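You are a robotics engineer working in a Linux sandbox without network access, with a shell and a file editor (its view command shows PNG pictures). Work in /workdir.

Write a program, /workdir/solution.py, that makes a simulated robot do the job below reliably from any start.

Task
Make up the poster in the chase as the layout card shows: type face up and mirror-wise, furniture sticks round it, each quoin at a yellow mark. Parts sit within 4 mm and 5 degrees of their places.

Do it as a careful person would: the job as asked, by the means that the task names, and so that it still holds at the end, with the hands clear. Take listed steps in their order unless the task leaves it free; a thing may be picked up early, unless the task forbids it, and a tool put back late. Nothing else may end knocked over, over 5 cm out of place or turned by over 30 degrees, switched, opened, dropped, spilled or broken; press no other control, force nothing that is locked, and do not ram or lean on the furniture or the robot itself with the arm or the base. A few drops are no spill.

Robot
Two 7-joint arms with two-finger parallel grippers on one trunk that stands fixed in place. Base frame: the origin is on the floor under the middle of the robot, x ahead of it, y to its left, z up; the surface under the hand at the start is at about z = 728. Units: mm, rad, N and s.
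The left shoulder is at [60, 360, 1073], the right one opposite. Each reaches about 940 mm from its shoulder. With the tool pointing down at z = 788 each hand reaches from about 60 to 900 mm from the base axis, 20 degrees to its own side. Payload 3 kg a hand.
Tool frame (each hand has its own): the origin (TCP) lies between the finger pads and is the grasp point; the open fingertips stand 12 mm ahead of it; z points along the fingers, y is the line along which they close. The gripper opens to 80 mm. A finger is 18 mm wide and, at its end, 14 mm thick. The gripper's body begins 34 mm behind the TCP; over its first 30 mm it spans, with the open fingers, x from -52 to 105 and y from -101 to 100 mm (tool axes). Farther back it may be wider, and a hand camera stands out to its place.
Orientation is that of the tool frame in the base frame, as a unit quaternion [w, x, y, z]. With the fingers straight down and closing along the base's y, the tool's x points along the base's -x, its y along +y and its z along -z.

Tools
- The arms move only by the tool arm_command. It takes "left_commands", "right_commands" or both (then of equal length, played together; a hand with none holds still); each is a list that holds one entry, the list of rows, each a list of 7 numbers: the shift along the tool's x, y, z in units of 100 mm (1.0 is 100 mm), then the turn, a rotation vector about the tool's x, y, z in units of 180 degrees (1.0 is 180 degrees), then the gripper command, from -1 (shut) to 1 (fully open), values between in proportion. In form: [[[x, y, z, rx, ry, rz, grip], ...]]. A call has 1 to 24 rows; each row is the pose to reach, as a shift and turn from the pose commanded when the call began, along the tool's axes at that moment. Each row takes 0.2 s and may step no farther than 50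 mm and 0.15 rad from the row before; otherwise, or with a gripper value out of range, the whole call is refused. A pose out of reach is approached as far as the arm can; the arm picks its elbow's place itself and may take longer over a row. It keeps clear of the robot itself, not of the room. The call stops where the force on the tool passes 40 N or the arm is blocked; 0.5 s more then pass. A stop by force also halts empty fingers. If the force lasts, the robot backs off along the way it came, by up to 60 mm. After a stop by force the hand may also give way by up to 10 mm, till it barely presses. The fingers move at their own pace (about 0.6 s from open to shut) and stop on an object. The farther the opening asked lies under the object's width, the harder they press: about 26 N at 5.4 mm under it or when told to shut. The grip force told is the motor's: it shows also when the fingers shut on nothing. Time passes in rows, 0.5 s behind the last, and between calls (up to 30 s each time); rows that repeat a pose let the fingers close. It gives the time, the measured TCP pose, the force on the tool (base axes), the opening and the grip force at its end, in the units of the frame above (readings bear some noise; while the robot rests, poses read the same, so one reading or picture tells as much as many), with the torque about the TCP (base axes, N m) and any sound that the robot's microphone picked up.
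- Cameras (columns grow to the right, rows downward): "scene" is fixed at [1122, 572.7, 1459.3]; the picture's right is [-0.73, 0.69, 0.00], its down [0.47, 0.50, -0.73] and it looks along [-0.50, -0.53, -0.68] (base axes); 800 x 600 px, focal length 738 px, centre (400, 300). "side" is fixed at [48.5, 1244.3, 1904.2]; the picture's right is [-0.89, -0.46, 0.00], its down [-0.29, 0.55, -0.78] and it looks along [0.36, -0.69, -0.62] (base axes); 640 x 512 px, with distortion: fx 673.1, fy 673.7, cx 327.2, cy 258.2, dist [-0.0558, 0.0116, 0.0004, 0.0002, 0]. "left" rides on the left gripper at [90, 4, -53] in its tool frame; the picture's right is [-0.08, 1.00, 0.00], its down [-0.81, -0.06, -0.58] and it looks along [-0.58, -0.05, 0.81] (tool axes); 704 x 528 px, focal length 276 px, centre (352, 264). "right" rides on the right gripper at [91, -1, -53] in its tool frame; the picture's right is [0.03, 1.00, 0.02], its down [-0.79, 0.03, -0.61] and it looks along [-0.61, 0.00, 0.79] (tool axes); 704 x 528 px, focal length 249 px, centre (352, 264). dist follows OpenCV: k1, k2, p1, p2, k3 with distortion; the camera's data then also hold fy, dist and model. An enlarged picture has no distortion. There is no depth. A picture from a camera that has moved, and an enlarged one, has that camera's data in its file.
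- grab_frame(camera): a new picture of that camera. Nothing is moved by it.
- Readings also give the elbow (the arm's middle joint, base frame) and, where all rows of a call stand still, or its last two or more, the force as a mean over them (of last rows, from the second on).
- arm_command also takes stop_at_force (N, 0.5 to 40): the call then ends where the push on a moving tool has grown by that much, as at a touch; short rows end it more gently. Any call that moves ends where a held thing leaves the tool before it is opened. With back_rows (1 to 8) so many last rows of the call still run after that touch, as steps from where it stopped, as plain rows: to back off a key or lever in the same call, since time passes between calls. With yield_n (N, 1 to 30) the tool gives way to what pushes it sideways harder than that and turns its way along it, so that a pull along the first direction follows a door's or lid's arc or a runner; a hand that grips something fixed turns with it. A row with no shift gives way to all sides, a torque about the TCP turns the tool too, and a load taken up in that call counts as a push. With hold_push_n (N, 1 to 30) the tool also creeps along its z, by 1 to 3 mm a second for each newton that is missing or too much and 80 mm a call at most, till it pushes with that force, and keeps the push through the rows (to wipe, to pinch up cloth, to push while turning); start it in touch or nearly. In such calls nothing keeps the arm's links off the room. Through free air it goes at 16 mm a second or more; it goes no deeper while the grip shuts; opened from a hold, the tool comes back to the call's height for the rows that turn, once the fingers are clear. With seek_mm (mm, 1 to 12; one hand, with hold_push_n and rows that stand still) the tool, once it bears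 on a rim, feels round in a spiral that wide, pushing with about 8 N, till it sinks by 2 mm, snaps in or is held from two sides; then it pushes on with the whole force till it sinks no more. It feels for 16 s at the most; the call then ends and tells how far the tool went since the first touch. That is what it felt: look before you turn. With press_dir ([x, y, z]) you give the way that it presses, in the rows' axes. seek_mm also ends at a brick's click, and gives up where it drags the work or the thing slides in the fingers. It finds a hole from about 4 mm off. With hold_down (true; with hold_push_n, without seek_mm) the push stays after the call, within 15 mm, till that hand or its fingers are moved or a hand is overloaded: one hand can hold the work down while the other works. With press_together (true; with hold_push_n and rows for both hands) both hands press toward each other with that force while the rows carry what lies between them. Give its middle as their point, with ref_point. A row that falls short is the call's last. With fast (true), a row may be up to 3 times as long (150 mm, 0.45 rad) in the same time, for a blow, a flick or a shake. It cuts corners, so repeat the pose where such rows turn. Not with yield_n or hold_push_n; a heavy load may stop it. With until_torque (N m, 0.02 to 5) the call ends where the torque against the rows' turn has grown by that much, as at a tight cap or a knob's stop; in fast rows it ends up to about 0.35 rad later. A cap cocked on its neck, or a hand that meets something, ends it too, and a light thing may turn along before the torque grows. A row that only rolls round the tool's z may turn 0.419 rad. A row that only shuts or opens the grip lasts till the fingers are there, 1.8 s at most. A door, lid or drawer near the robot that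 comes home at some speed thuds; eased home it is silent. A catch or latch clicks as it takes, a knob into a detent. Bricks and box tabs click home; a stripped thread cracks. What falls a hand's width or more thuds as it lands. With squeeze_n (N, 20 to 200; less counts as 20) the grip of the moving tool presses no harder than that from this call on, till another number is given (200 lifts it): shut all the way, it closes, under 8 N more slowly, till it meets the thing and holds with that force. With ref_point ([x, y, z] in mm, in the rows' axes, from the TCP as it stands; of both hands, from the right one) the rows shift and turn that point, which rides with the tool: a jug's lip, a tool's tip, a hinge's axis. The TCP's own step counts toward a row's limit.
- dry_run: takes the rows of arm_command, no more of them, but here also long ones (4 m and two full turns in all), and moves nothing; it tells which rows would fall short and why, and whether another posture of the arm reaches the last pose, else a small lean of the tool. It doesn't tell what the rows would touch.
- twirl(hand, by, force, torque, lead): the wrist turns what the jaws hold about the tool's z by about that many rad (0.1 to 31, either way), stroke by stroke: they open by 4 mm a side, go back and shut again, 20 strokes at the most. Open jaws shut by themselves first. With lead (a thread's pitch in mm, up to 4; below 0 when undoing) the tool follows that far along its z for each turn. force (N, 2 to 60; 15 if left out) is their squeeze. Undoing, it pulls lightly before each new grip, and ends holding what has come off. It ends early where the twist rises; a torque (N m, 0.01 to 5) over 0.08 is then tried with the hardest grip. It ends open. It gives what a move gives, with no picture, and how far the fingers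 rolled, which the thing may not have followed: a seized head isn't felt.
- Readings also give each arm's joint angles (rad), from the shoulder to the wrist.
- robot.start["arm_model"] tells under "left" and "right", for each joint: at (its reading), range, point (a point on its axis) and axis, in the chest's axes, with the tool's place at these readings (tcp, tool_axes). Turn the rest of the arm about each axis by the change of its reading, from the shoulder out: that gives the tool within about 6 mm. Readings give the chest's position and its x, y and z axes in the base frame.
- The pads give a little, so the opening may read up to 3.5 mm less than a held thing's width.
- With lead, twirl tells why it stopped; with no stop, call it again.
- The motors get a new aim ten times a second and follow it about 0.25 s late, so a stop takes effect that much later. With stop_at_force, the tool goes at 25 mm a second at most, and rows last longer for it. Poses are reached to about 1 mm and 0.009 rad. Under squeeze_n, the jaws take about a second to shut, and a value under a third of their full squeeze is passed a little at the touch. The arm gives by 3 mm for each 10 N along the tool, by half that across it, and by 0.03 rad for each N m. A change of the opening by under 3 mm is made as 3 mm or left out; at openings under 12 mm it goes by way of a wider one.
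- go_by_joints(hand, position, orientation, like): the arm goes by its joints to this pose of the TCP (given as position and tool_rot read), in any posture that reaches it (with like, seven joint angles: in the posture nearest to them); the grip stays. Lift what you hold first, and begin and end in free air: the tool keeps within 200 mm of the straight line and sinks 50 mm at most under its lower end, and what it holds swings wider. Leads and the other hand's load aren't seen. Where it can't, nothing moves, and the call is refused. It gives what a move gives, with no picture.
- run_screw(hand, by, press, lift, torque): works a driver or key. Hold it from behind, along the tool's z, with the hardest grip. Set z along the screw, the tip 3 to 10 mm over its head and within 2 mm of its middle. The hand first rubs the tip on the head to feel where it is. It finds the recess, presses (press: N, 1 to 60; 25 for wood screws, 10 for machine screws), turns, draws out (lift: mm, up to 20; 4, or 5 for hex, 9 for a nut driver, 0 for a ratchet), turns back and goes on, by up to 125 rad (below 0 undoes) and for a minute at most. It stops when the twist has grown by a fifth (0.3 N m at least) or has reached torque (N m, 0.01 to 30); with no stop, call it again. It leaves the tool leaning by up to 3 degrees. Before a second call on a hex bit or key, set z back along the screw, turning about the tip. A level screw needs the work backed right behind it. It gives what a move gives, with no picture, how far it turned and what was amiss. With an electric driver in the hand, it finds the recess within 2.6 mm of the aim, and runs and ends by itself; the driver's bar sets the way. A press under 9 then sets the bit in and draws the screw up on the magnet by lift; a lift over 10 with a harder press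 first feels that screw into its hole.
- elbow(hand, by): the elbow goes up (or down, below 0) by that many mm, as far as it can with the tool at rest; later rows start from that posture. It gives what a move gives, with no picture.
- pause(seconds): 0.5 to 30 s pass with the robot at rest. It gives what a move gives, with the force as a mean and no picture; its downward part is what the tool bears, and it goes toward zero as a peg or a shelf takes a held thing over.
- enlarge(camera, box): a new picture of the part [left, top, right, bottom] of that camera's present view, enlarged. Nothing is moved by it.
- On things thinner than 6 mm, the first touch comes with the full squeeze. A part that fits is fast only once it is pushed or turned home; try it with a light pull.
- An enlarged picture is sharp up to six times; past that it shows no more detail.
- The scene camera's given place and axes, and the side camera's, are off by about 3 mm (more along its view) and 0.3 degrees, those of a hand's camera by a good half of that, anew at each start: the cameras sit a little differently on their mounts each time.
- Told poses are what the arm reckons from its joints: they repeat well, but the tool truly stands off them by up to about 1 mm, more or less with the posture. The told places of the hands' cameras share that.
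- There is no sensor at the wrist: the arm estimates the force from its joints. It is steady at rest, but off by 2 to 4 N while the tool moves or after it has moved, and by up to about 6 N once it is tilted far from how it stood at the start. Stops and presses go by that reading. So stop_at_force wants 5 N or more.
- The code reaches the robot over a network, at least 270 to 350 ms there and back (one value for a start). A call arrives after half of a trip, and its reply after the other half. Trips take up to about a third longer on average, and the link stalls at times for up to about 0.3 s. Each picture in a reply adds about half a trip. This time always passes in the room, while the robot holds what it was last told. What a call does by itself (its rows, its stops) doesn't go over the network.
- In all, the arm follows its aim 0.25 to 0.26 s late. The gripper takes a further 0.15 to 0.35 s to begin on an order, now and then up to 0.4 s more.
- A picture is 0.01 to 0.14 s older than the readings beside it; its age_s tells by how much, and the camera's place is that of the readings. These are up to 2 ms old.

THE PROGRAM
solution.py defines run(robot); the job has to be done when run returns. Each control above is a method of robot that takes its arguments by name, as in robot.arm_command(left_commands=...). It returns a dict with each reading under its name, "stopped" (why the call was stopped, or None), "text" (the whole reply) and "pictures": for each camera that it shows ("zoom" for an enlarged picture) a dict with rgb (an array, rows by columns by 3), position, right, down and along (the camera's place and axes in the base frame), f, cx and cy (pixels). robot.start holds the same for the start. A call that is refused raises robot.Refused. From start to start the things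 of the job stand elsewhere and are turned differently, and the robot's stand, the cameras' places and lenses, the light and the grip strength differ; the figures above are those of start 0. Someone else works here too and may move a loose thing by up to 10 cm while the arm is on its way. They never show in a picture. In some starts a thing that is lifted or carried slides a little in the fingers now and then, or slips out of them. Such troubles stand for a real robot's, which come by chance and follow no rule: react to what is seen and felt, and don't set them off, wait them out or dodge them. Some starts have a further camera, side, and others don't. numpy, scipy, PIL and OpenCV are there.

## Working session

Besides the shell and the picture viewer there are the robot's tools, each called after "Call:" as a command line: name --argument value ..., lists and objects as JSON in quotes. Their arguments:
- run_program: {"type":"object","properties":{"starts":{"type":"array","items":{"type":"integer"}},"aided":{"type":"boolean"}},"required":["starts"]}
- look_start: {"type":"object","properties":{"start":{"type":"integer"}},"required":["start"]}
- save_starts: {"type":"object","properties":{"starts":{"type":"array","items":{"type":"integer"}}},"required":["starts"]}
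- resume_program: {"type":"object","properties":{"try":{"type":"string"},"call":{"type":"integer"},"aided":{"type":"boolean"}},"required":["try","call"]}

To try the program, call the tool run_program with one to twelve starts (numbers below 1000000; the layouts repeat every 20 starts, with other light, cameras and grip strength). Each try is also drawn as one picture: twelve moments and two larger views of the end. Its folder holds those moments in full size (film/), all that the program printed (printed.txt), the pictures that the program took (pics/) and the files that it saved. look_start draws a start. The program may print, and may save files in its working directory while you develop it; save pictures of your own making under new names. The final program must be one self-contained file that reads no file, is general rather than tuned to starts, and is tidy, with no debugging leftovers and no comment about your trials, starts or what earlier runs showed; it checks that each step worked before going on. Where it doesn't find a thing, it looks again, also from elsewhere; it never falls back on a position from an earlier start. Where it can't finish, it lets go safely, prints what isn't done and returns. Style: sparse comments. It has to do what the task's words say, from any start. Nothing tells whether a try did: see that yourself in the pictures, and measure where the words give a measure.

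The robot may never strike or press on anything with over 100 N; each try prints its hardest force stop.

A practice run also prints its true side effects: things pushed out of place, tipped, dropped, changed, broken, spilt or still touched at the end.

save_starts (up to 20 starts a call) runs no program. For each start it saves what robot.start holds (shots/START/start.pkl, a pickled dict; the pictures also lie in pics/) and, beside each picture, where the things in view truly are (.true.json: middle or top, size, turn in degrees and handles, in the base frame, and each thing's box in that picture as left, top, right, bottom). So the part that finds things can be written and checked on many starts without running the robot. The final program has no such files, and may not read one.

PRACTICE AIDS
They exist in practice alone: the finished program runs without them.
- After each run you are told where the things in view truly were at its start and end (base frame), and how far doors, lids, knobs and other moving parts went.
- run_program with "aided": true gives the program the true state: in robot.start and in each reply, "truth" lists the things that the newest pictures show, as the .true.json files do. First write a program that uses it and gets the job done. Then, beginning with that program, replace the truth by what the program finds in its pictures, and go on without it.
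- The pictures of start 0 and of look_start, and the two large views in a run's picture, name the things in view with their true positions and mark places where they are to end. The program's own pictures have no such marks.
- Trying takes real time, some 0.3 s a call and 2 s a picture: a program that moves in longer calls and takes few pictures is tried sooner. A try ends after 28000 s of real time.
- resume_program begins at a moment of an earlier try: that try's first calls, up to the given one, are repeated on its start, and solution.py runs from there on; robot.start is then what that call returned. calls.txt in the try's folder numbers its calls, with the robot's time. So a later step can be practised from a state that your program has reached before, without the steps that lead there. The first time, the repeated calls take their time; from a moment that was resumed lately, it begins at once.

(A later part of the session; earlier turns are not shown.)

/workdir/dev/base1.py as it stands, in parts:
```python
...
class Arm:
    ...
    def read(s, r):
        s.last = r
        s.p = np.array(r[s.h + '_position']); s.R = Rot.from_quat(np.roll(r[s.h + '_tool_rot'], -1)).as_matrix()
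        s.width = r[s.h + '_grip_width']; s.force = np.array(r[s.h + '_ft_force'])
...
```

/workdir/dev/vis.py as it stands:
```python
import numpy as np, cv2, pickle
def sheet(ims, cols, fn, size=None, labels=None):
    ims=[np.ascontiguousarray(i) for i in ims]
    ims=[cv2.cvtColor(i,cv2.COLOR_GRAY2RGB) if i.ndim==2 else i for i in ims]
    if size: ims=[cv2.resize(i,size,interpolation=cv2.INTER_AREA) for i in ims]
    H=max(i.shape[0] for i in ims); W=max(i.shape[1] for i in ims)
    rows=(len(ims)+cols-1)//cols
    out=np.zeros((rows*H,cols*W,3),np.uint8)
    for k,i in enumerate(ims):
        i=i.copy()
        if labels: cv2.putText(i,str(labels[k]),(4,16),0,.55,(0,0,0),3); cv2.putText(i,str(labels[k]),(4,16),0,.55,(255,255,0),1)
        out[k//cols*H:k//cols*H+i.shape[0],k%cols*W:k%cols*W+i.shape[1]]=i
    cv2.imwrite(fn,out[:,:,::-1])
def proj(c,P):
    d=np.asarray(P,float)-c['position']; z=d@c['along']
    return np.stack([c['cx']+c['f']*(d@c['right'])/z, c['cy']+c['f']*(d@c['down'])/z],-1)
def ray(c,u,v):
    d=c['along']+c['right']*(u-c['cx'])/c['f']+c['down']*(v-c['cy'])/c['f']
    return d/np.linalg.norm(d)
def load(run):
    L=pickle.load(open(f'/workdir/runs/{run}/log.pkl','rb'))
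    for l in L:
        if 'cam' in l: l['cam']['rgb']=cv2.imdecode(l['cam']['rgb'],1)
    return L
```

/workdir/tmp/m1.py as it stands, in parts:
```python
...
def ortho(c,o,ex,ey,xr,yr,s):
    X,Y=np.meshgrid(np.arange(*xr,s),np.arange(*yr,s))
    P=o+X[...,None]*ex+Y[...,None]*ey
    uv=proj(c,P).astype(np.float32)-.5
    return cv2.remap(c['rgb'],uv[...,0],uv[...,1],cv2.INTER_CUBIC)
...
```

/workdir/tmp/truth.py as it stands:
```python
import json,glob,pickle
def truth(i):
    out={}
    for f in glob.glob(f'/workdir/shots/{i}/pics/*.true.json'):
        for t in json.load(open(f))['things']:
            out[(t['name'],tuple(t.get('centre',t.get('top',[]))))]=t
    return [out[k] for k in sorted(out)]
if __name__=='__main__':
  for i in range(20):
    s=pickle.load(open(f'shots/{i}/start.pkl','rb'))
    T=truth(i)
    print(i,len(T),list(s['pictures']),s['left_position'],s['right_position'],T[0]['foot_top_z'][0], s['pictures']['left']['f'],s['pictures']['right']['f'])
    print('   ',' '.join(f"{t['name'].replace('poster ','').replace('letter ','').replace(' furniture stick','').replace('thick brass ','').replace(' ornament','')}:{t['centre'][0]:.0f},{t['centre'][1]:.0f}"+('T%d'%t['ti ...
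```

View /workdir/tmp/a.png

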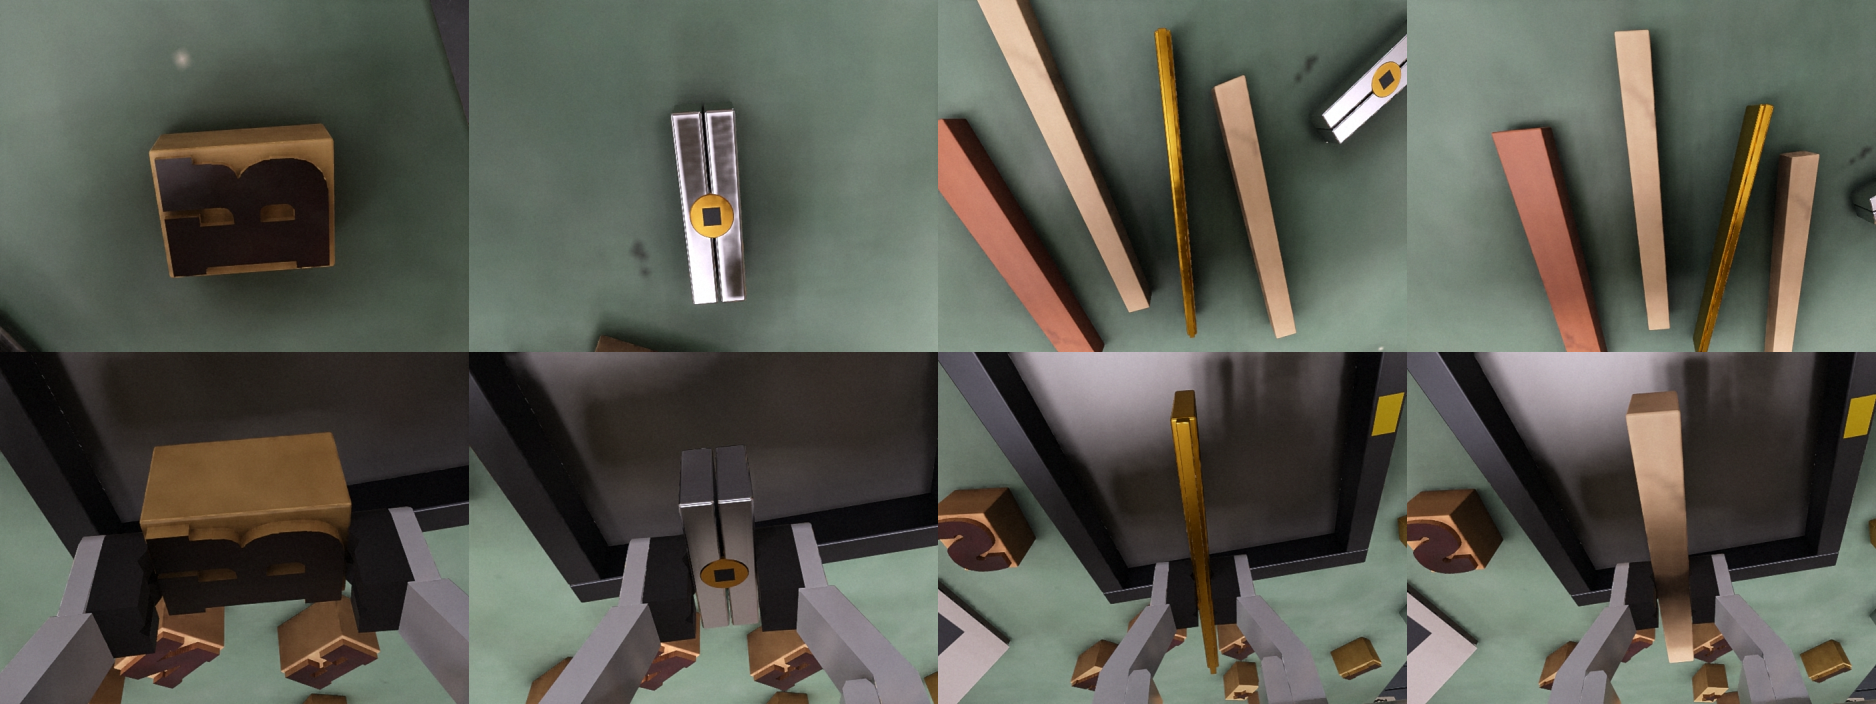

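```bash
cd /workdir; cat > tmp/m2.py <<'E'
import sys; sys.path.insert(0,'dev'); sys.path.insert(0,'tmp')
from m1 import *
np.set_printoptions(precision=2,suppress=True,linewidth=200)
W={'t':29,'n':33,'i':16,'r':31,'p':30,'star':24,'e':27,'l':26,'a':33,'s':29}
Y={'t':-83,'n':43,'i':140,'r':-168,'p':15,'star':-18,'e':22,'l':-157,'a':-75,'s':-101}
XY={'t': (688, 261), 'n': (393, 313), 'i': (621, 371), 'r': (548, 301), 'star': (579, 221), 'e': (460, 217), 'a': (484, 309), 's': (435, 80),'p': (491, -312), 'l': (764, -40)}
out={};ims=[]
for l in L:
    k=l[0]
    if k not in W: continue
    a=np.radians(Y[k]); ex=np.array([np.cos(a),np.sin(a),0]); ey=np.array([-np.sin(a),np.cos(a),0])
    s=.1
    im=ortho(l[2],np.array([*XY[k],753.5]),ex,ey,(-25,25),(-27,27),s)
    f=cv2.GaussianBlur(im.astype(np.float32),(0,0),1)
    ink=((f[...,1]-f[...,2])/(f.mean(2)+10)<.12)&((f[...,1]-f[...,0])/(f.mean(2)+10)<.05)
    ink=cv2.morphologyEx(ink.astype(np.uint8),cv2.MORPH_OPEN,np.ones((3,3)))
    cs,h=cv2.findContours(ink,cv2.RETR_CCOMP,cv2.CHAIN_APPROX_NONE)
    big=max(range(len(cs)),key=lambda i:cv2.contourArea(cs[i]))
    cs=[cs[big]]+[c for i,c in enumerate(cs) if h[0,i,3]==big and cv2.contourArea(c)>300]
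    ps=[cv2.approxPolyDP(c,3.5,True)[:,0] for c in cs]
    P=cs[0][:,0]*s+[-25,-27]; lo,hi=P.min(0),P.max(0); mid=(lo+hi)/2
    print(k,hi-lo,mid,[len(p) for p in ps])
    out[k]=[p*s+[-25,-27]-mid for p in ps]
    for p in out[k]: print('    ',' '.join('%.1f,%.1f'%tuple(q) for q in p))
    cv2.polylines(im,ps,True,(0,255,255),1); ims.append(im[::-1])
sheet(ims,5,'tmp/a.png',(350,378))
E
python3 tmp/m2.py
```

```text
t [26.  39.6] [1.6 0.6] [18]
     -7.0,-19.7 -7.4,-11.7 -5.4,-10.9 -5.0,-9.0 -5.0,11.2 -7.1,11.2 -7.3,7.6 -12.9,7.8 -12.9,19.4 12.8,19.6 13.0,7.6 7.2,7.5 6.7,10.2 5.8,8.8 5.1,8.8 5.0,-10.9 7.3,-11.6 7.3,-19.4
n [30.2 39.4] [ 0.2 -1.5] [23]
     -13.1,-19.7 -13.4,10.5 -15.1,11.6 -15.0,19.5 -4.2,19.5 -4.0,12.1 -4.3,11.4 -5.7,11.1 -5.6,2.3 -5.2,1.6 -3.0,5.5 3.1,19.5 14.8,19.5 15.0,11.6 13.4,11.0 13.6,-11.3 15.1,-11.7 15.0,-19.4 4.2,-19.4 4.3,-11.5 5.7,-11.2 5.5,1.7 -4.0,-19.6
i [13.4 39.4] [-1.5  0. ] [15]
     6.0,-19.7 -6.6,-19.4 -6.7,-11.9 -5.0,-11.2 -5.0,10.3 -5.4,11.2 -6.6,11.4 -6.4,19.6 6.3,19.6 6.7,19.2 6.7,11.4 5.1,10.8 4.7,-10.8 4.9,-11.5 6.3,-11.7
r [28.3 39.3] [-0.05  1.55] [26, 6]
     -14.0,-19.7 -14.2,-11.9 -12.6,-11.4 -11.8,-3.9 -10.5,-2.1 -9.1,-1.4 -11.5,1.4 -12.6,4.8 -12.6,11.4 -11.0,16.1 -8.8,18.1 -4.5,19.6 14.0,19.6 14.0,11.4 12.4,11.1 12.3,-11.2 14.0,-11.8 14.0,-19.4 -0.5,-19.4 -0.7,-11.8 1.8,-11.4 1.7,-3.8 1.0,-3.3 -0.7,-3.4 -2.2,-5.1 -2.5,-19.4
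     1.3,3.2 1.5,11.1 -0.5,11.4 -2.2,9.8 -2.2,4.6 -1.3,3.4
star [19.5 18.8] [ 1.15 -0.4 ] [10]
     6.2,-9.4 0.2,-5.5 -6.2,-9.3 -4.3,-2.3 -9.7,2.3 -2.8,2.7 -0.2,9.4 2.8,2.8 9.7,2.4 4.5,-2.2
e [24.3 39.3] [-0.05 -1.35] [21]
     -12.0,-19.7 -12.1,-3.4 -4.2,-3.4 -4.0,-11.2 0.3,-11.2 0.5,-2.9 -2.7,-2.2 -2.8,3.1 0.5,3.8 0.5,11.2 -4.0,11.2 -4.2,4.4 -12.0,4.4 -12.1,19.3 11.9,19.4 12.0,11.7 10.5,11.4 10.3,10.3 10.4,-11.2 12.0,-11.6 12.0,-19.5
a [30.3 39.4] [1.45 0.7 ] [18, 4]
     15.0,-19.6 1.8,-19.5 1.8,-11.4 4.0,-10.9 3.5,-7.6 2.8,-7.3 -1.7,-7.4 -2.2,-11.0 0.0,-11.6 -0.2,-19.5 -15.1,-19.3 -15.2,-11.4 -13.8,-11.2 -13.5,-10.6 -6.7,19.6 6.9,19.5 13.5,-10.9 15.2,-11.5
     -0.2,-1.7 2.5,-1.5 1.0,8.1 -0.5,-1.1
s [26.  39.3] [1.3  1.45] [39]
     -2.5,-19.6 -7.6,-18.1 -10.9,-15.2 -12.9,-10.3 -12.9,-4.2 -12.0,-1.2 -10.7,0.8 -6.9,3.9 -0.3,6.8 0.8,7.8 0.9,9.5 0.2,10.4 -1.7,10.7 -3.2,10.2 -4.1,8.3 -11.4,8.2 -11.6,16.4 -9.6,17.8 -4.9,19.2 1.4,19.6 5.4,19.1 9.3,17.2 11.9,14.0 12.8,10.9 12.7,4.5 12.0,2.0 10.2,-0.7 7.8,-2.8 0.3,-6.3 -0.7,-7.5 -0.8,-8.8 0.2,-10.0 1.8,-10.2 3.6,-9.2 4.1,-7.3 12.6,-7.3 12.9,-16.6 11.2,-17.9 6.0,-19.2
p [26.9 38.8] [-1.15 -0.4 ] [19, 8]
     -2.8,-19.4 -2.9,-11.5 0.6,-11.2 0.7,-4.4 -7.8,-3.4 -9.5,-2.6 -11.5,-0.7 -13.4,4.2 -13.5,10.2 -12.7,13.9 -11.7,15.9 -9.7,17.9 -6.1,19.3 13.4,19.3 13.5,11.6 11.5,10.8 11.4,-11.0 13.2,-11.7 13.1,-19.2
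     -1.3,3.1 0.7,3.4 0.9,10.4 0.4,11.3 -1.4,11.2 -2.6,10.0 -2.6,5.0 -2.1,3.7
l [23.3 38.8] [ 0.45 -0.1 ] [16]
     11.3,-19.4 -11.7,-19.1 -11.5,-6.4 -10.5,-6.8 -4.3,-6.7 -4.2,-11.0 -2.2,-11.4 -0.5,-11.0 -0.3,11.1 -3.7,11.8 -3.5,19.3 11.7,19.1 11.7,11.4 9.9,10.9 9.7,-10.9 11.5,-11.6
```

View /workdir/tmp/a.png

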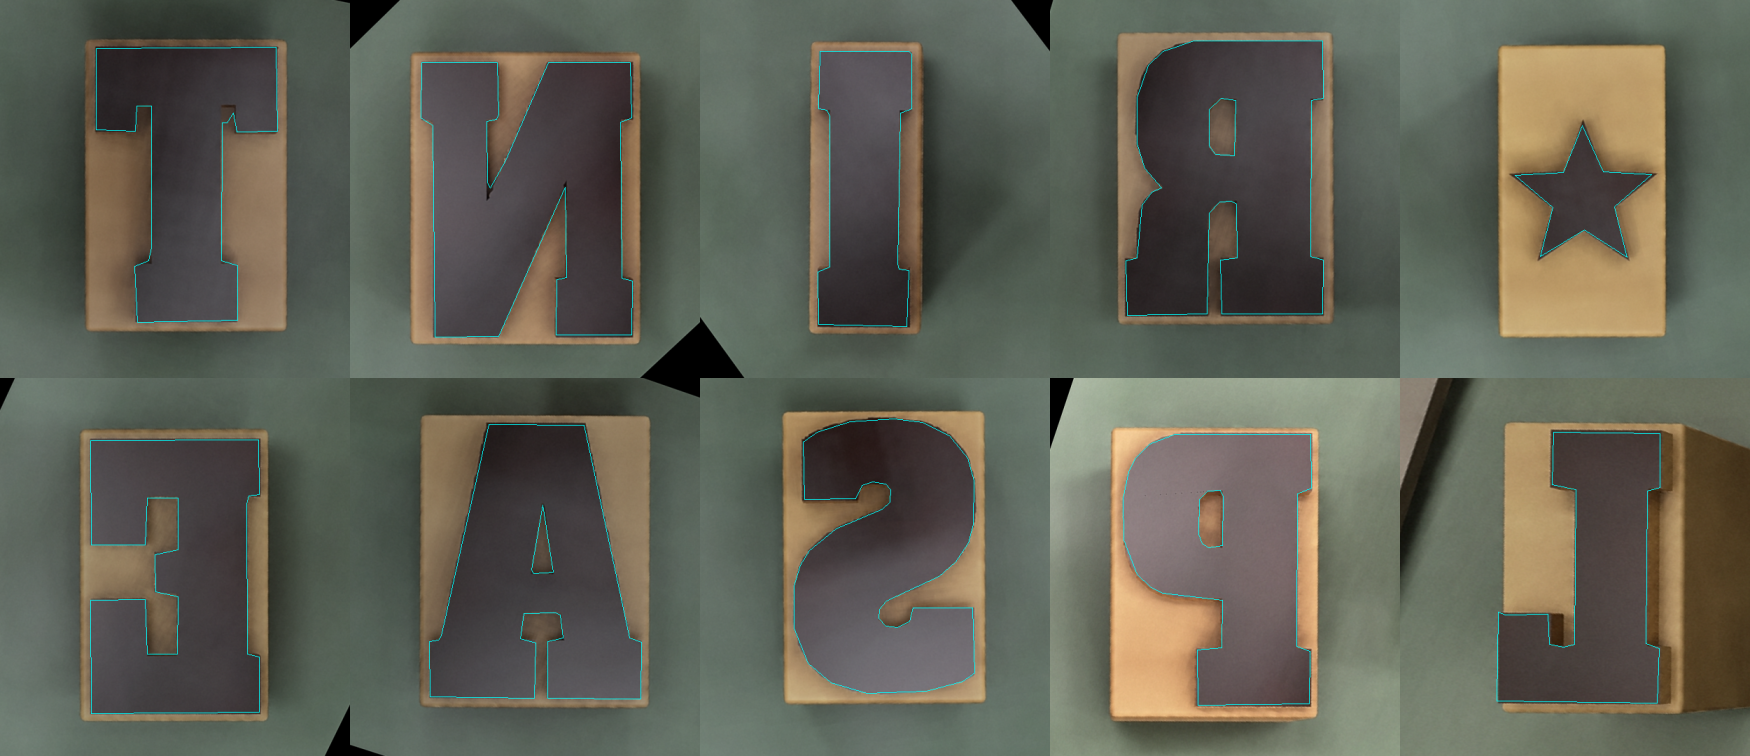

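```bash
cd /workdir; cat > dev/p0_geometry.py <<'E'
"""Makes up the PRINT SALE forme in the chase. Units: mm, rad, N."""
import itertools

import cv2
import numpy as np
from scipy.spatial.transform import Rotation

X, Y, Z = np.eye(3)


# ---------------------------------------------------------------- geometry

def rot(vector):
    return cv2.Rodrigues(np.array(vector, float))[0]


def rot_z(angle):
    return rot([0, 0, angle])


def rotvec(matrix):
    return Rotation.from_matrix(matrix).as_rotvec()


def norm(v):
    return np.linalg.norm(v, axis=-1)


def unit(v):
    return v / (norm(v)[..., None] + 1e-12)


def wrap(angle):
    return (angle + np.pi) % (2 * np.pi) - np.pi


class Pose:
    def __init__(self, p=(0, 0, 0), R=np.eye(3)):
        self.p, self.R = np.array(p, float), np.array(R, float)

    def __matmul__(self, other):
        return Pose(self(other.p), self.R @ other.R)

    def __call__(self, points):
        return np.asarray(points, float) @ self.R.T + self.p

    def inv(self):
        return Pose(-self.R.T @ self.p, self.R.T)

    def moved(self, shift=(0, 0, 0), turn=(0, 0, 0)):
        return Pose(self.p + shift, rot(turn) @ self.R)

    @property
    def yaw(self):
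        return np.arctan2(self.R[1, 0] - self.R[0, 1], self.R[0, 0] + self.R[1, 1])

    @property
    def tilt(self):
        return np.arccos(np.clip(self.R[2, 2], -1, 1))


class Box:
    SIGNS = np.array(list(itertools.product((-1, 1), repeat=3)))

    def __init__(self, pose, half):
        self.pose, self.half = pose, np.array(half, float)

    @staticmethod
    def between(a, b):
        return Box(Pose(np.add(a, b) / 2), np.abs(np.subtract(b, a)) / 2)

    def at(self, pose):
        return Box(pose @ self.pose, self.half)

    def grown(self, by):
        return Box(self.pose, self.half + by)

    def corners(self):
        return self.pose(self.SIGNS * self.half)

    def hides(self, points, eye):
        start = (points - self.pose.p) @ self.pose.R
        way = (eye - points) @ self.pose.R + 1e-9
        a, b = (0.2 - self.half - start) / way, (self.half - 0.2 - start) / way
        enter, leave = np.minimum(a, b).max(1), np.maximum(a, b).min(1)
        return (enter < leave) & (leave > 0) & (enter < 1)

    def gap(self, other):
        """Width of the widest separating slab; below zero where the boxes overlap."""
        a, b = self.pose.R.T, other.pose.R.T
        crossed = a[:, None, [1, 2, 0]] * b[:, [2, 0, 1]] - a[:, None, [2, 0, 1]] * b[:, [1, 2, 0]]
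        axes = np.vstack([a, b, unit(crossed[norm(crossed) > 0.01])])
        apart = np.abs(axes @ (other.pose.p - self.pose.p))
        return (apart - np.abs(axes @ a.T) @ self.half - np.abs(axes @ b.T) @ other.half).max()


def clearance(boxes, others, limit=30.0):
    for a, b in itertools.product(boxes, others):
        if norm(a.pose.p - b.pose.p) - norm(a.half) - norm(b.half) < limit:
            limit = min(limit, a.gap(b))
    return limit


E
cat > dev/p1_things.py <<'E'
# ---------------------------------------------------------------- the things

class Shape:
    """A solid as points on its edges, each with its tangent and the normals of its two faces."""

    def __init__(self, kind, size, blocks, outlines=(), screens=(), symmetries=()):
        self.kind, self.size = kind, np.array(size, float)
        self.box = Box(Pose(), self.size / 2)
        self.blocks, self.screens = list(blocks), list(blocks) + list(screens)
        self.symmetries = [np.eye(3)] + [rot(np.pi * axis) for axis in symmetries]
        lines = []
        for block, i, s, t in itertools.product(blocks, range(3), (-1, 1), (-1, 1)):
            along, n1, n2 = np.roll(np.eye(3), -i, 0) * [[1], [s], [t]]
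            a, b = block.pose(block.half * [n1 + n2 - along, n1 + n2 + along])
            lines.append((a, b, n1, n2))
        for pose, polygon in outlines:
            corners = pose(np.c_[polygon, np.zeros(len(polygon))])
            lines += [(a, b, pose.R[:, 2], pose.R[:, 2]) for a, b in zip(corners, np.roll(corners, 1, 0))]
        rows = []
        for a, b, n1, n2 in lines:
            count = int(min(norm(b - a) / 2.5, 2 * np.sqrt(norm(b - a))))
            rows += [(a + (b - a) * (k + 0.75) / (count + 0.5), unit(b - a), n1, n2) for k in range(count)]
        rows = np.array(rows)
        self.points, self.tangents, self.normals = rows[:, 0], rows[:, 1], rows[:, 2:]


TYPE_HIGH, RELIEF, BODY, MEASURE, FURNITURE_HIGH = 23.3, 2.5, 42.0, 139.0, 16.0

# Width of each sort and the outline of its face, seen from above; ";" starts a counter.
GLYPHS = {
    "T": (29, "-7.2,-19.5 -7.2,-11.5 -5,-11 -5,11.2 -7.1,11.2 -7.2,7.6 -13,7.6 -13,19.5 13,19.5 13,7.6 "
              "7.2,7.6 7.1,11.2 5,11.2 5,-11 7.2,-11.5 7.2,-19.5"),
    "N": (33, "-13.3,-19.5 -13.3,11 -15,11.5 -15,19.5 -4.1,19.5 -4.1,11.5 -5.6,11.1 -5.6,0 3.1,19.5 15,19.5 "
              "15,11.5 13.4,11 13.4,-11.1 15,-11.6 15,-19.5 4.1,-19.5 4.1,-11.5 5.6,-11.2 5.6,2 -4,-19.5"),
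    "I": (16, "6.5,-19.5 -6.5,-19.5 -6.5,-11.6 -4.9,-11.1 -4.9,11.1 -6.5,11.6 -6.5,19.5 6.5,19.5 6.5,11.6 "
              "4.9,11.1 4.9,-11.1 6.5,-11.6"),
    "R": (31, "-14,-19.5 -14,-11.7 -12.5,-11.3 -11.8,-4 -9,-1.3 -11.5,1.4 -12.6,4.8 -12.6,11.4 -11,16 "
              "-8.7,18.1 -4.5,19.5 14,19.5 14,11.5 12.3,11.1 12.3,-11.1 14,-11.6 14,-19.5 -0.6,-19.5 "
              "-0.6,-11.7 1.7,-11.3 1.7,-3.3 -0.7,-3.3 -2.2,-5.1 -2.4,-19.5; "
              "1.5,3.2 1.5,11.3 -0.9,11.3 -2.2,9.8 -2.2,4.6 -1.2,3.3"),
    "P": (30, "-2.9,-19.5 -2.9,-11.5 0.7,-11.2 0.7,-4.4 -7.8,-3.5 -11.6,-0.8 -13.5,4.2 -13.5,10.3 -11.9,15.8 "
              "-9.7,18 -6.1,19.5 13.5,19.5 13.5,11.6 11.5,11 11.5,-11 13.4,-11.6 13.4,-19.5; "
              "-1.6,3.2 0.8,3.3 0.8,11.3 -1.4,11.3 -2.6,10 -2.6,4.7"),
    "star": (24, "6.5,-9 0,-4.7 -6.5,-9 -4.5,-1.5 -10.5,3.4 -2.8,3.8 0,11 2.8,3.8 10.5,3.4 4.5,-1.5"),
    "E": (27, "-12,-19.5 -12,-3.4 -4.2,-3.4 -4,-11.2 0.4,-11.2 0.4,-2.9 -2.7,-2.2 -2.7,3.1 0.4,3.8 0.4,11.2 "
              "-4,11.2 -4.2,4.4 -12,4.4 -12,19.5 12,19.5 12,11.6 10.3,11.2 10.3,-11.2 12,-11.6 12,-19.5"),
    "L": (26, "11.5,-19.5 -11.5,-19.5 -11.5,-6.7 -4.3,-6.7 -4.2,-11.2 -0.3,-11.2 -0.3,11.1 -3.7,11.7 "
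              "-3.7,19.5 11.5,19.5 11.5,11.6 9.8,11.1 9.8,-11.1 11.5,-11.6"),
    "A": (33, "15,-19.5 1.8,-19.5 1.8,-11.4 4,-10.9 3.4,-7.3 -1.7,-7.3 -2.2,-10.9 -0.1,-11.4 -0.1,-19.5 "
              "-15,-19.5 -15,-11.4 -13.5,-11 -6.7,19.5 6.9,19.5 13.5,-11 15,-11.4; -0.6,-1.6 2.6,-1.6 1,8.1"),
    "S": (29, "-2.5,-19.5 -7.6,-18.1 -10.9,-15.2 -12.9,-10.3 -12.9,-4.2 -10.8,0.8 -6.9,3.9 -0.3,6.8 0.9,8.5 "
              "0.2,10.4 -3.2,10.4 -4.1,8.2 -11.5,8.2 -11.5,16.6 -4.9,19.3 1.4,19.6 5.4,19.1 9.3,17.2 11.9,14 "
              "12.9,10.9 12.8,4.5 10.3,-0.7 7.8,-2.8 0.3,-6.3 -0.8,-8 0.2,-10 3.2,-9.8 4.1,-7.3 12.8,-7.3 "
              "12.8,-16.8 6,-19.3"),
}


def rectangle(x, y, width, height):
    return np.array([[-1, -1], [1, -1], [1, 1], [-1, 1]]) * [width / 2, height / 2] + [x, y]


def sort_shape(name):
    width, text = GLYPHS[name]
    polygons = [np.array([pair.split(",") for pair in loop.split()], float) for loop in text.split(";")]
    top = TYPE_HIGH / 2
    body = Box.between([-width / 2, -BODY / 2, -top], [width / 2, BODY / 2, top - RELIEF])
    face = Box.between([*polygons[0].min(0), top - RELIEF - 0.2], [*polygons[0].max(0), top])
    return Shape(name, [width, BODY, TYPE_HIGH], [body], [(Pose(top * Z), p) for p in polygons], [face],
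                 [Z] if name == "I" else [])


def stick_shape(kind, width):
    size = np.array([MEASURE, width, FURNITURE_HIGH])
    return Shape(kind, size, [Box(Pose(), size / 2)], symmetries=[Z, X, Y])


def rule_shape(RULEFACE=1.5, RULERELIEF=RELIEF):
    end, top = MEASURE / 2, TYPE_HIGH / 2
    body = Box.between([-end, -3, -top], [end, 3, top - RULERELIEF])
    face = Box.between([-end, -RULEFACE, top - RULERELIEF - 0.2], [end, RULEFACE, top])
    return Shape("rule", [MEASURE, 6, TYPE_HIGH], [body], [(Pose(top * Z), rectangle(0, 0, MEASURE, 2 * RULEFACE))],
                 [face], [Z])


def quoin_shape(QH=16.0, NUT=16.6, NR=6.0):
    turn = np.arange(12) * np.pi / 6
    nut = [1.02 * NR * np.c_[np.cos(turn), np.sin(turn)], rectangle(0, 0, 5, 5)]
    body = Box.between([-26, -8, -8.3], [26, 8, QH - 8.3])
    slot = [(Pose((QH - 8.3) * Z), rectangle(x, 0, 20, 1.2)) for x in (-16, 16)]
    return Shape("quoin", [52, 16, 16.6], [body], slot + [(Pose((NUT - 8.3) * Z), p) for p in nut], symmetries=[Z])


SHAPES = {shape.kind: shape for shape in [stick_shape("wide", 21), stick_shape("narrow", 13), rule_shape(),
                                          quoin_shape(), *map(sort_shape, GLYPHS)]}

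# Chase frame: origin on the bed in the inner corner at foot left, x to the right, y to the head.
INNER_X, INNER_Y, WALL, WALL_HIGH, BED_HIGH, BED_RIM = 191.7, 142.1, 14.0, 16.0, 6.0, 8.0
MARKS = np.array([[91.7, -WALL / 2, WALL_HIGH + 0.3], [INNER_X + WALL / 2, INNER_Y / 2, WALL_HIGH + 0.3]])


def chase_shape():
    walls = [Box.between([-WALL, -WALL, 0], [0, INNER_Y + WALL, WALL_HIGH]),
             Box.between([INNER_X, -WALL, 0], [INNER_X + WALL, INNER_Y + WALL, WALL_HIGH]),
             Box.between([0, -WALL, 0], [INNER_X, 0, WALL_HIGH]),
             Box.between([0, INNER_Y, 0], [INNER_X, INNER_Y + WALL, WALL_HIGH])]
    marks = [(Pose(MARKS[0]), rectangle(0, 0, 18, 10)), (Pose(MARKS[1]), rectangle(0, 0, 10, 18))]
    return Shape("chase", [INNER_X, INNER_Y, WALL_HIGH], walls, marks)


CHASE = chase_shape()
BED = Box.between([-WALL - BED_RIM, -WALL - BED_RIM, -BED_HIGH],
                  [INNER_X + WALL + BED_RIM, INNER_Y + WALL + BED_RIM, 0])

TIP, FINGER_WIDE, FINGER_THICK = 12.2, 18.0, 14.5


def finger_boxes(opening):
    y = opening / 2
    tips = [Box.between([-FINGER_WIDE / 2, s * y, -7], [FINGER_WIDE / 2, s * (y + FINGER_THICK), TIP])
            for s in (-1, 1)]
    shanks = [Box(Pose([0, s * (y + 15), -16], rot(s * 0.52 * X)), [10.5, 5, 13]) for s in (-1, 1)]
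    roots = [Box.between([-11, s * (y + 3), -42], [11, s * (y + 27), -26]) for s in (-1, 1)]
    return tips + shanks + roots


PALM = [Box.between([-24, -104, -125], [24, 104, -34]), Box.between([-55, -20, -90], [-24, 20, -38])]
HAND = PALM + [Box.between([-33, -104, -125], [33, 104, -60]), Box.between([30, -26, -100], [122, 26, -40]),
               Box.between([-65, -95, -290], [65, 95, -110])]


E
cat > dev/p2_vision.py <<'E'
# ---------------------------------------------------------------- vision

BINS = 12


class View:
    """A picture with its camera, and the boxes (the hand) that stand before it."""

    def __init__(self, rgb, camera, f, centre, screens=()):
        self.rgb, self.camera, self.f, self.centre = rgb, camera, f, np.array(centre, float)
        self.screens = list(screens)
        self.extent = np.array(rgb.shape[1::-1])
        r, g, b = cv2.split(cv2.GaussianBlur(rgb.astype(np.float32), (0, 0), 0.7))
        grey = (r + g + b) / 3
        light = cv2.blur(grey, (21, 21)) + 20
        self.edges = np.zeros((*grey.shape, 2), np.float32)
        for channel in (grey, 1.5 * (r - g), 1.2 * ((r + g) / 2 - b)):
            dx, dy = (cv2.Scharr(channel, -1, i, 1 - i, scale=1 / 32) / light for i in (1, 0))
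            self.edges += np.dstack([dx * dx - dy * dy, 2 * dx * dy])

    def project(self, points):
        local = (points - self.camera.p) @ self.camera.R
        return self.centre + self.f * local[..., :2] / np.maximum(local[..., 2:], 1)

    def shows(self, pixels):
        return ((pixels > 2) & (pixels < self.extent - 3)).all(-1)

    def on_level(self, pixels, z):
        flat = (np.asarray(pixels, float) - self.centre) / self.f
        way = flat @ self.camera.R[:, :2].T + self.camera.R[:, 2]
        return self.camera.p + way * (z - self.camera.p[2]) / np.minimum(way[..., 2:], -1e-3)

    def colour(self, points):
        return sample(self.rgb, self.project(points)[None])[0].astype(float)

    def open_to(self, points, screens=()):
        free = self.shows(self.project(points))
        for box in [*self.screens, *screens]:
            free &= ~box.hides(points, self.camera.p)
        return free

    def plan(self, low, high, z, pitch):
        """The same picture from a camera that looks straight down, at `pitch` mm a pixel on level z."""
        size = tuple(int(n) for n in np.subtract(high, low) / pitch)
        columns, rows = np.meshgrid(low[0] + pitch * np.arange(size[0]), high[1] - pitch * np.arange(size[1]))
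        pixels = self.project(np.dstack([columns, rows, np.full_like(rows, z)]))
        eye = self.camera.p
        shrink = pitch * self.f / norm(eye - [*np.add(low, high) / 2, z])
        rgb = sample(cv2.GaussianBlur(self.rgb, (0, 0), max(0.3, 0.35 * shrink)), pixels)
        view = View(rgb, Pose(eye, np.diag([1, -1, -1])), (eye[2] - z) / pitch,
                    [(eye[0] - low[0]) / pitch, (high[1] - eye[1]) / pitch], self.screens)
        view.edges[~self.shows(pixels)] = 0
        return view

    def responses(self):
        """For each of BINS directions, how clearly an edge with that normal lies at or beside each pixel."""
        strength = np.sqrt(norm(self.edges))
        angle = np.arctan2(self.edges[..., 1], self.edges[..., 0]) / 2
        clear = np.clip((strength - 0.012) / 0.04, 0, 1) * np.clip(
            1.6 * strength / (cv2.dilate(strength, np.ones((3, 3))) + 1e-6) - 0.6, 0, 1)
        maps = []
        for k in range(BINS):
            off = np.abs((angle - k * np.pi / BINS + np.pi / 2) % np.pi - np.pi / 2)
            exact = (clear * np.clip(2 - off / 0.22, 0, 1)).astype(np.float32)
            maps.append((100 * np.maximum(exact, 0.75 * cv2.dilate(exact, np.ones((3, 3))))).astype(np.uint16))
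        return maps


def sample(image, pixels):
    pixels = np.clip(pixels, -5, 5000).astype(np.float32)
    return cv2.remap(image, pixels, None, cv2.INTER_LINEAR, borderMode=cv2.BORDER_REPLICATE)


def visible_edges(shape, pose, view, screens=()):
    """The edge points that the view shows: places, pixels, picture normals, and which lie on the silhouette."""
    points = pose(shape.points)
    facing = np.einsum("nij,nj->ni", shape.normals @ pose.R.T, unit(view.camera.p - points))
    keep = np.flatnonzero(facing.max(1) > 0.04)
    keep = keep[view.open_to(points[keep], [*screens, *(box.at(pose) for box in shape.screens)])]
    points = points[keep]
    pixels = view.project(points)
    along = unit(view.project(points + 0.5 * shape.tangents[keep] @ pose.R.T) - pixels)
    crease = (facing[keep].min(1) > 0) & (facing[keep, 0] != facing[keep, 1])
    return points, pixels, along[:, ::-1] * [1, -1], ~crease


def match_edges(shape, pose, view, reach, screens=()):
    """Pairs edge points with picture edges up to `reach` mm away.

    Gives the points, the way in which each is off, how far (mm), how clear the edge is, and mm per pixel.
    """
    points, pixels, normals, outer = visible_edges(shape, pose, view, screens)
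    if not len(points):
        return points, points, *np.zeros((4, 0))
    local = (points - view.camera.p) @ view.camera.R
    ways = np.c_[normals, -(normals * local[:, :2]).sum(1) / local[:, 2]] @ view.camera.R.T
    pitch = local[:, 2] / view.f / norm(ways)
    span = np.clip(reach / pitch, 1.6, 30)
    steps = np.arange(-np.ceil(span.max()) - 1, np.ceil(span.max()) + 2)
    field = sample(view.edges, pixels[:, None] + steps[:, None] * normals[:, None])
    across = np.einsum("nkc,nc->nk", field, np.c_[normals[:, 0] ** 2 - normals[:, 1] ** 2, 2 * normals.prod(1)])
    strength = np.sqrt(np.maximum(across, 0))
    before, here, after = strength[:, :-2], strength[:, 1:-1], strength[:, 2:]
    aligned = np.clip((across / (norm(field) + 1e-12) - 0.6) / 0.3, 0, 1)[:, 1:-1]
    clear = (here >= before) * (here > after) * aligned * here ** 2 / (here ** 2 + 0.016 ** 2)
    off = steps[1:-1] + np.clip(0.5 * (after - before) / np.maximum(2 * here - before - after, 1e-9), -1, 1)
    merit = clear * here ** 0.3 * np.maximum(1 - (off / span[:, None]) ** 2, 0)
    pick = np.arange(len(points)), merit.argmax(1)
    return points, unit(ways), off[pick] * pitch, clear[pick] * (merit[pick] > 0), pitch, np.where(outer, 1, 0.5)


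def edge_terms(shape, pose, view, reach, screens=()):
    points, ways, off, clear, pitch, share = match_edges(shape, pose, view, reach, screens)
    weight = share * clear / (1 + (2.5 * off / np.maximum(reach, 1.6 * pitch)) ** 2) / (0.5 ** 2 + pitch ** 2)
    return points, ways, off, weight


def support(shape, pose, views, screens=()):
    """How much of the shape's edges the views confirm (0 to 1)."""
    found, expected = 0.0, 4.0
    for view in views:
        _, _, off, clear, pitch, share = match_edges(shape, pose, view, 1.0, screens)
        found += (share * clear * np.clip(2 - np.abs(off) / np.hypot(0.45, 0.6 * pitch), 0, 1)).sum()
        expected += share.sum()
    return found / expected


FLAT = (20, 20, 0.6, 0.002, 0.002, 0.5)
FREE = (20, 20, 20, 0.5, 0.5, 0.5)


def fit(shape, pose, views, freedom=FLAT, reaches=(3, 2, 1.2, 0.8, 0.8), screens=(), axes=np.eye(3)):
    """Moves the pose till the shape's edges lie on those in the views; `freedom` is its spread along `axes`."""
    start, state = pose, np.zeros(6)
    basis = np.kron(np.eye(2), axes) * freedom
    for reach in reaches:
        normal, pull = np.eye(6), -state
        for view in views:
            points, ways, off, weight = edge_terms(shape, pose, view, reach, screens)
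            rows = np.c_[ways, np.cross(points - pose.p, ways)] @ basis
            normal, pull = normal + rows.T * weight @ rows, pull + rows.T * weight @ off
        state = state + np.linalg.solve(normal, pull)
        pose = start.moved(*np.split(basis @ state, 2))
    return pose


E
cat > dev/ds.py <<'E'
import sys,os; sys.path.insert(0,'/workdir/dev'); sys.path.insert(0,'/workdir/tmp')
from vis import sheet, load
import glob, pickle, time
for f in sorted(glob.glob('/workdir/dev/p[0-9]_*.py')): exec(compile(open(f).read(),f,'exec'))
np.set_printoptions(precision=2,suppress=True,linewidth=200)
from truth import truth
def kind(n):
    for k in ('wide','narrow','rule','quoin','star'):
        if k in n: return k
    return n[-1].upper()
def mkview(l,fix=None):
    c=l['cam']; tool=Pose(l['p'],l['R']); cam=Pose(c['position'],np.array([c['right'],c['down'],c['along']]).T)
    if fix is not None:
        cam=cam.moved(tool.R@fix[:3]+fix[6:9],tool.R@fix[3:6]); tool=tool.moved(fix[6:9])
    v=View(c['rgb'],cam,c['f'],[c['cx']-.5,c['cy']-.5],[b.grown(1).at(tool) for b in finger_boxes(l['width'])+PALM]); v.tool=tool
    return v
def tpose(t,z0=None):
    s=SHAPES[kind(t['name'])]
    return Pose([*t['centre'][:2],t['centre'][2] if z0 is None else z0+s.size[2]/2],rot_z(np.radians(t['yaw'])))
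def draw(v,items,scale=1,screens=(),gamma=.7):
    im=cv2.resize((255*(v.rgb/255.)**gamma).astype(np.uint8),None,fx=scale,fy=scale,interpolation=cv2.INTER_CUBIC)
    for s,p in items:
        pts,ways,off,clear,pitch,sh=match_edges(s,p,v,1.0,screens)
        ok=clear*np.clip(2-np.abs(off)/np.hypot(.45,.6*pitch),0,1)
        for q,o in zip(v.project(pts),ok): cv2.circle(im,tuple(int(x) for x in ((q+.5)*scale-.5)*16),20,(0,255,255) if o>.5 else (255,0,0),-1,cv2.LINE_AA,4)
    return im
RUNS=[0,1,2,3,4,5,6,7,9,10,11,12]
E
cat > tmp/t1.py <<'E'
exec(open('/workdir/dev/ds.py').read())
import collections
D=collections.defaultdict(list); ims=[]
for s in RUNS[:7]:
    for l in load(f'006_start{s}'):
        if l['tag'] not in('pre','held1') or (l['tag']=='held1' and l['width']<2): continue
        k=kind(l['name']); c=[t for t in l['truth'] if t['name']==l['name']]
        if not c: continue
        t=min(c,key=lambda t:norm(t['centre']-l['p']-l['R']@[50*(l['tag']=='pre'),0,0]))
        if k not in('rule','quoin','wide','narrow') and s>3: continue
        v=mkview(l); p=fit(SHAPES[k],tpose(t),[v],(5,5,5,.01,.01,.05),(4,3,2,1.2,.8,.8))
        D[k].append((v,p,l['tag']))
        if s==2 and k in('rule','quoin','star','S'): ims.append(draw(v,[(SHAPES[k],p)]))
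for k in D: print(k,np.array([support(SHAPES[k],p,[v]) for v,p,_ in D[k]]))
sheet(ims,4,'tmp/a.png',(469,352))
def cost(ks,mk):
    e=[]
    for k in ks:
        sh=mk(k)
        for v,p,_ in D[k]:
            p=fit(sh,p,[v],(5,5,5,.002,.002,.05),(.8,.6,.6))
            _,_,off,clear,pitch,sh_=match_edges(sh,p,v,.8)
            e.append(np.mean(clear*np.exp(-(off/.2)**2)))
    return round(np.mean(e),3)
L=list('TNIRPELAS')
for RELIEF in (2,2.3,2.5,2.8,3,3.3): print('relief',RELIEF,cost(L,sort_shape))
for f in (1,1.25,1.5,1.75,2): print('rule',f,[cost(['rule'],lambda k:rule_shape(f,r)) for r in (1,1.5,2,2.5,3,3.5)])
for q in (15,15.5,16,16.5): print('quoin',q,[cost(['quoin'],lambda k:quoin_shape(q,q+r)) for r in (.2,.4,.6,.8,1,1.3)])
for MEASURE in (138,138.5,139,139.5): print('len',MEASURE,cost(['wide'],lambda k:stick_shape(k,21)),cost(['narrow'],lambda k:stick_shape(k,13)))
E
python3 tmp/t1.py | sed 's/np.float64//g'
```

```text
T [0.96 0.94 0.96 0.94 0.96 0.46]
N [0.95 0.93 0.96 0.93 0.96 0.91 0.95]
R [0.96 0.95 0.96 0.96 0.93 0.96 0.43]
P [0.96 0.94 0.96 0.91 0.96 0.92 0.96 0.53]
star [0.89 0.89 0.88 0.88 0.88 0.87 0.9  0.45]
E [0.96 0.94 0.96 0.93 0.96 0.92 0.96 0.55]
S [0.95 0.91 0.95 0.92 0.95 0.94 0.95 0.92]
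wide [0.93 0.94 0.94 0.94 0.94 0.94 0.94 0.94 0.94 0.92 0.94 0.92 0.94 0.94 0.93 0.93 0.93 0.94 0.94 0.93]
I [0.95 0.91 0.95 0.92 0.95 0.93 0.95 0.33]
rule [0.86 0.67 0.73 0.86 0.43 0.38 0.9  0.89 0.83 0.85]
narrow [0.92 0.92 0.92 0.93 0.93 0.91 0.93 0.9  0.93 0.91 0.92 0.93 0.93 0.75 0.93 0.91 0.93 0.91 0.93 0.91]
L [0.96 0.95 0.96 0.94]
A [0.96 0.92 0.96 0.95 0.96 0.54]
quoin [0.91 0.91 0.92 0.57 0.89 0.95 0.89 0.93 0.89 0.94 0.86 0.93]
relief 2 0.701
relief 2.3 0.755
relief 2.5 0.757
relief 2.8 0.742
relief 3 0.741
relief 3.3 0.728
rule 1 [(0.413), (0.413), (0.413), (0.417), (0.412), (0.412)]
rule 1.25 [(0.435), (0.444), (0.458), (0.463), (0.476), (0.484)]
rule 1.5 [(0.413), (0.417), (0.421), (0.432), (0.44), (0.443)]
rule 1.75 [(0.41), (0.414), (0.418), (0.424), (0.426), (0.42)]
rule 2 [(0.378), (0.381), (0.386), (0.39), (0.395), (0.39)]
quoin 15 [(0.51), (0.506), (0.501), (0.513), (0.524), (0.531)]
quoin 15.5 [(0.537), (0.562), (0.568), (0.551), (0.533), (0.529)]
quoin 16 [(0.555), (0.576), (0.586), (0.578), (0.569), (0.545)]
quoin 16.5 [(0.577), (0.591), (0.589), (0.581), (0.565), (0.538)]
len 138 0.877 0.884
len 138.5 0.91 0.892
len 139 0.924 0.89
len 139.5 0.918 0.878
```

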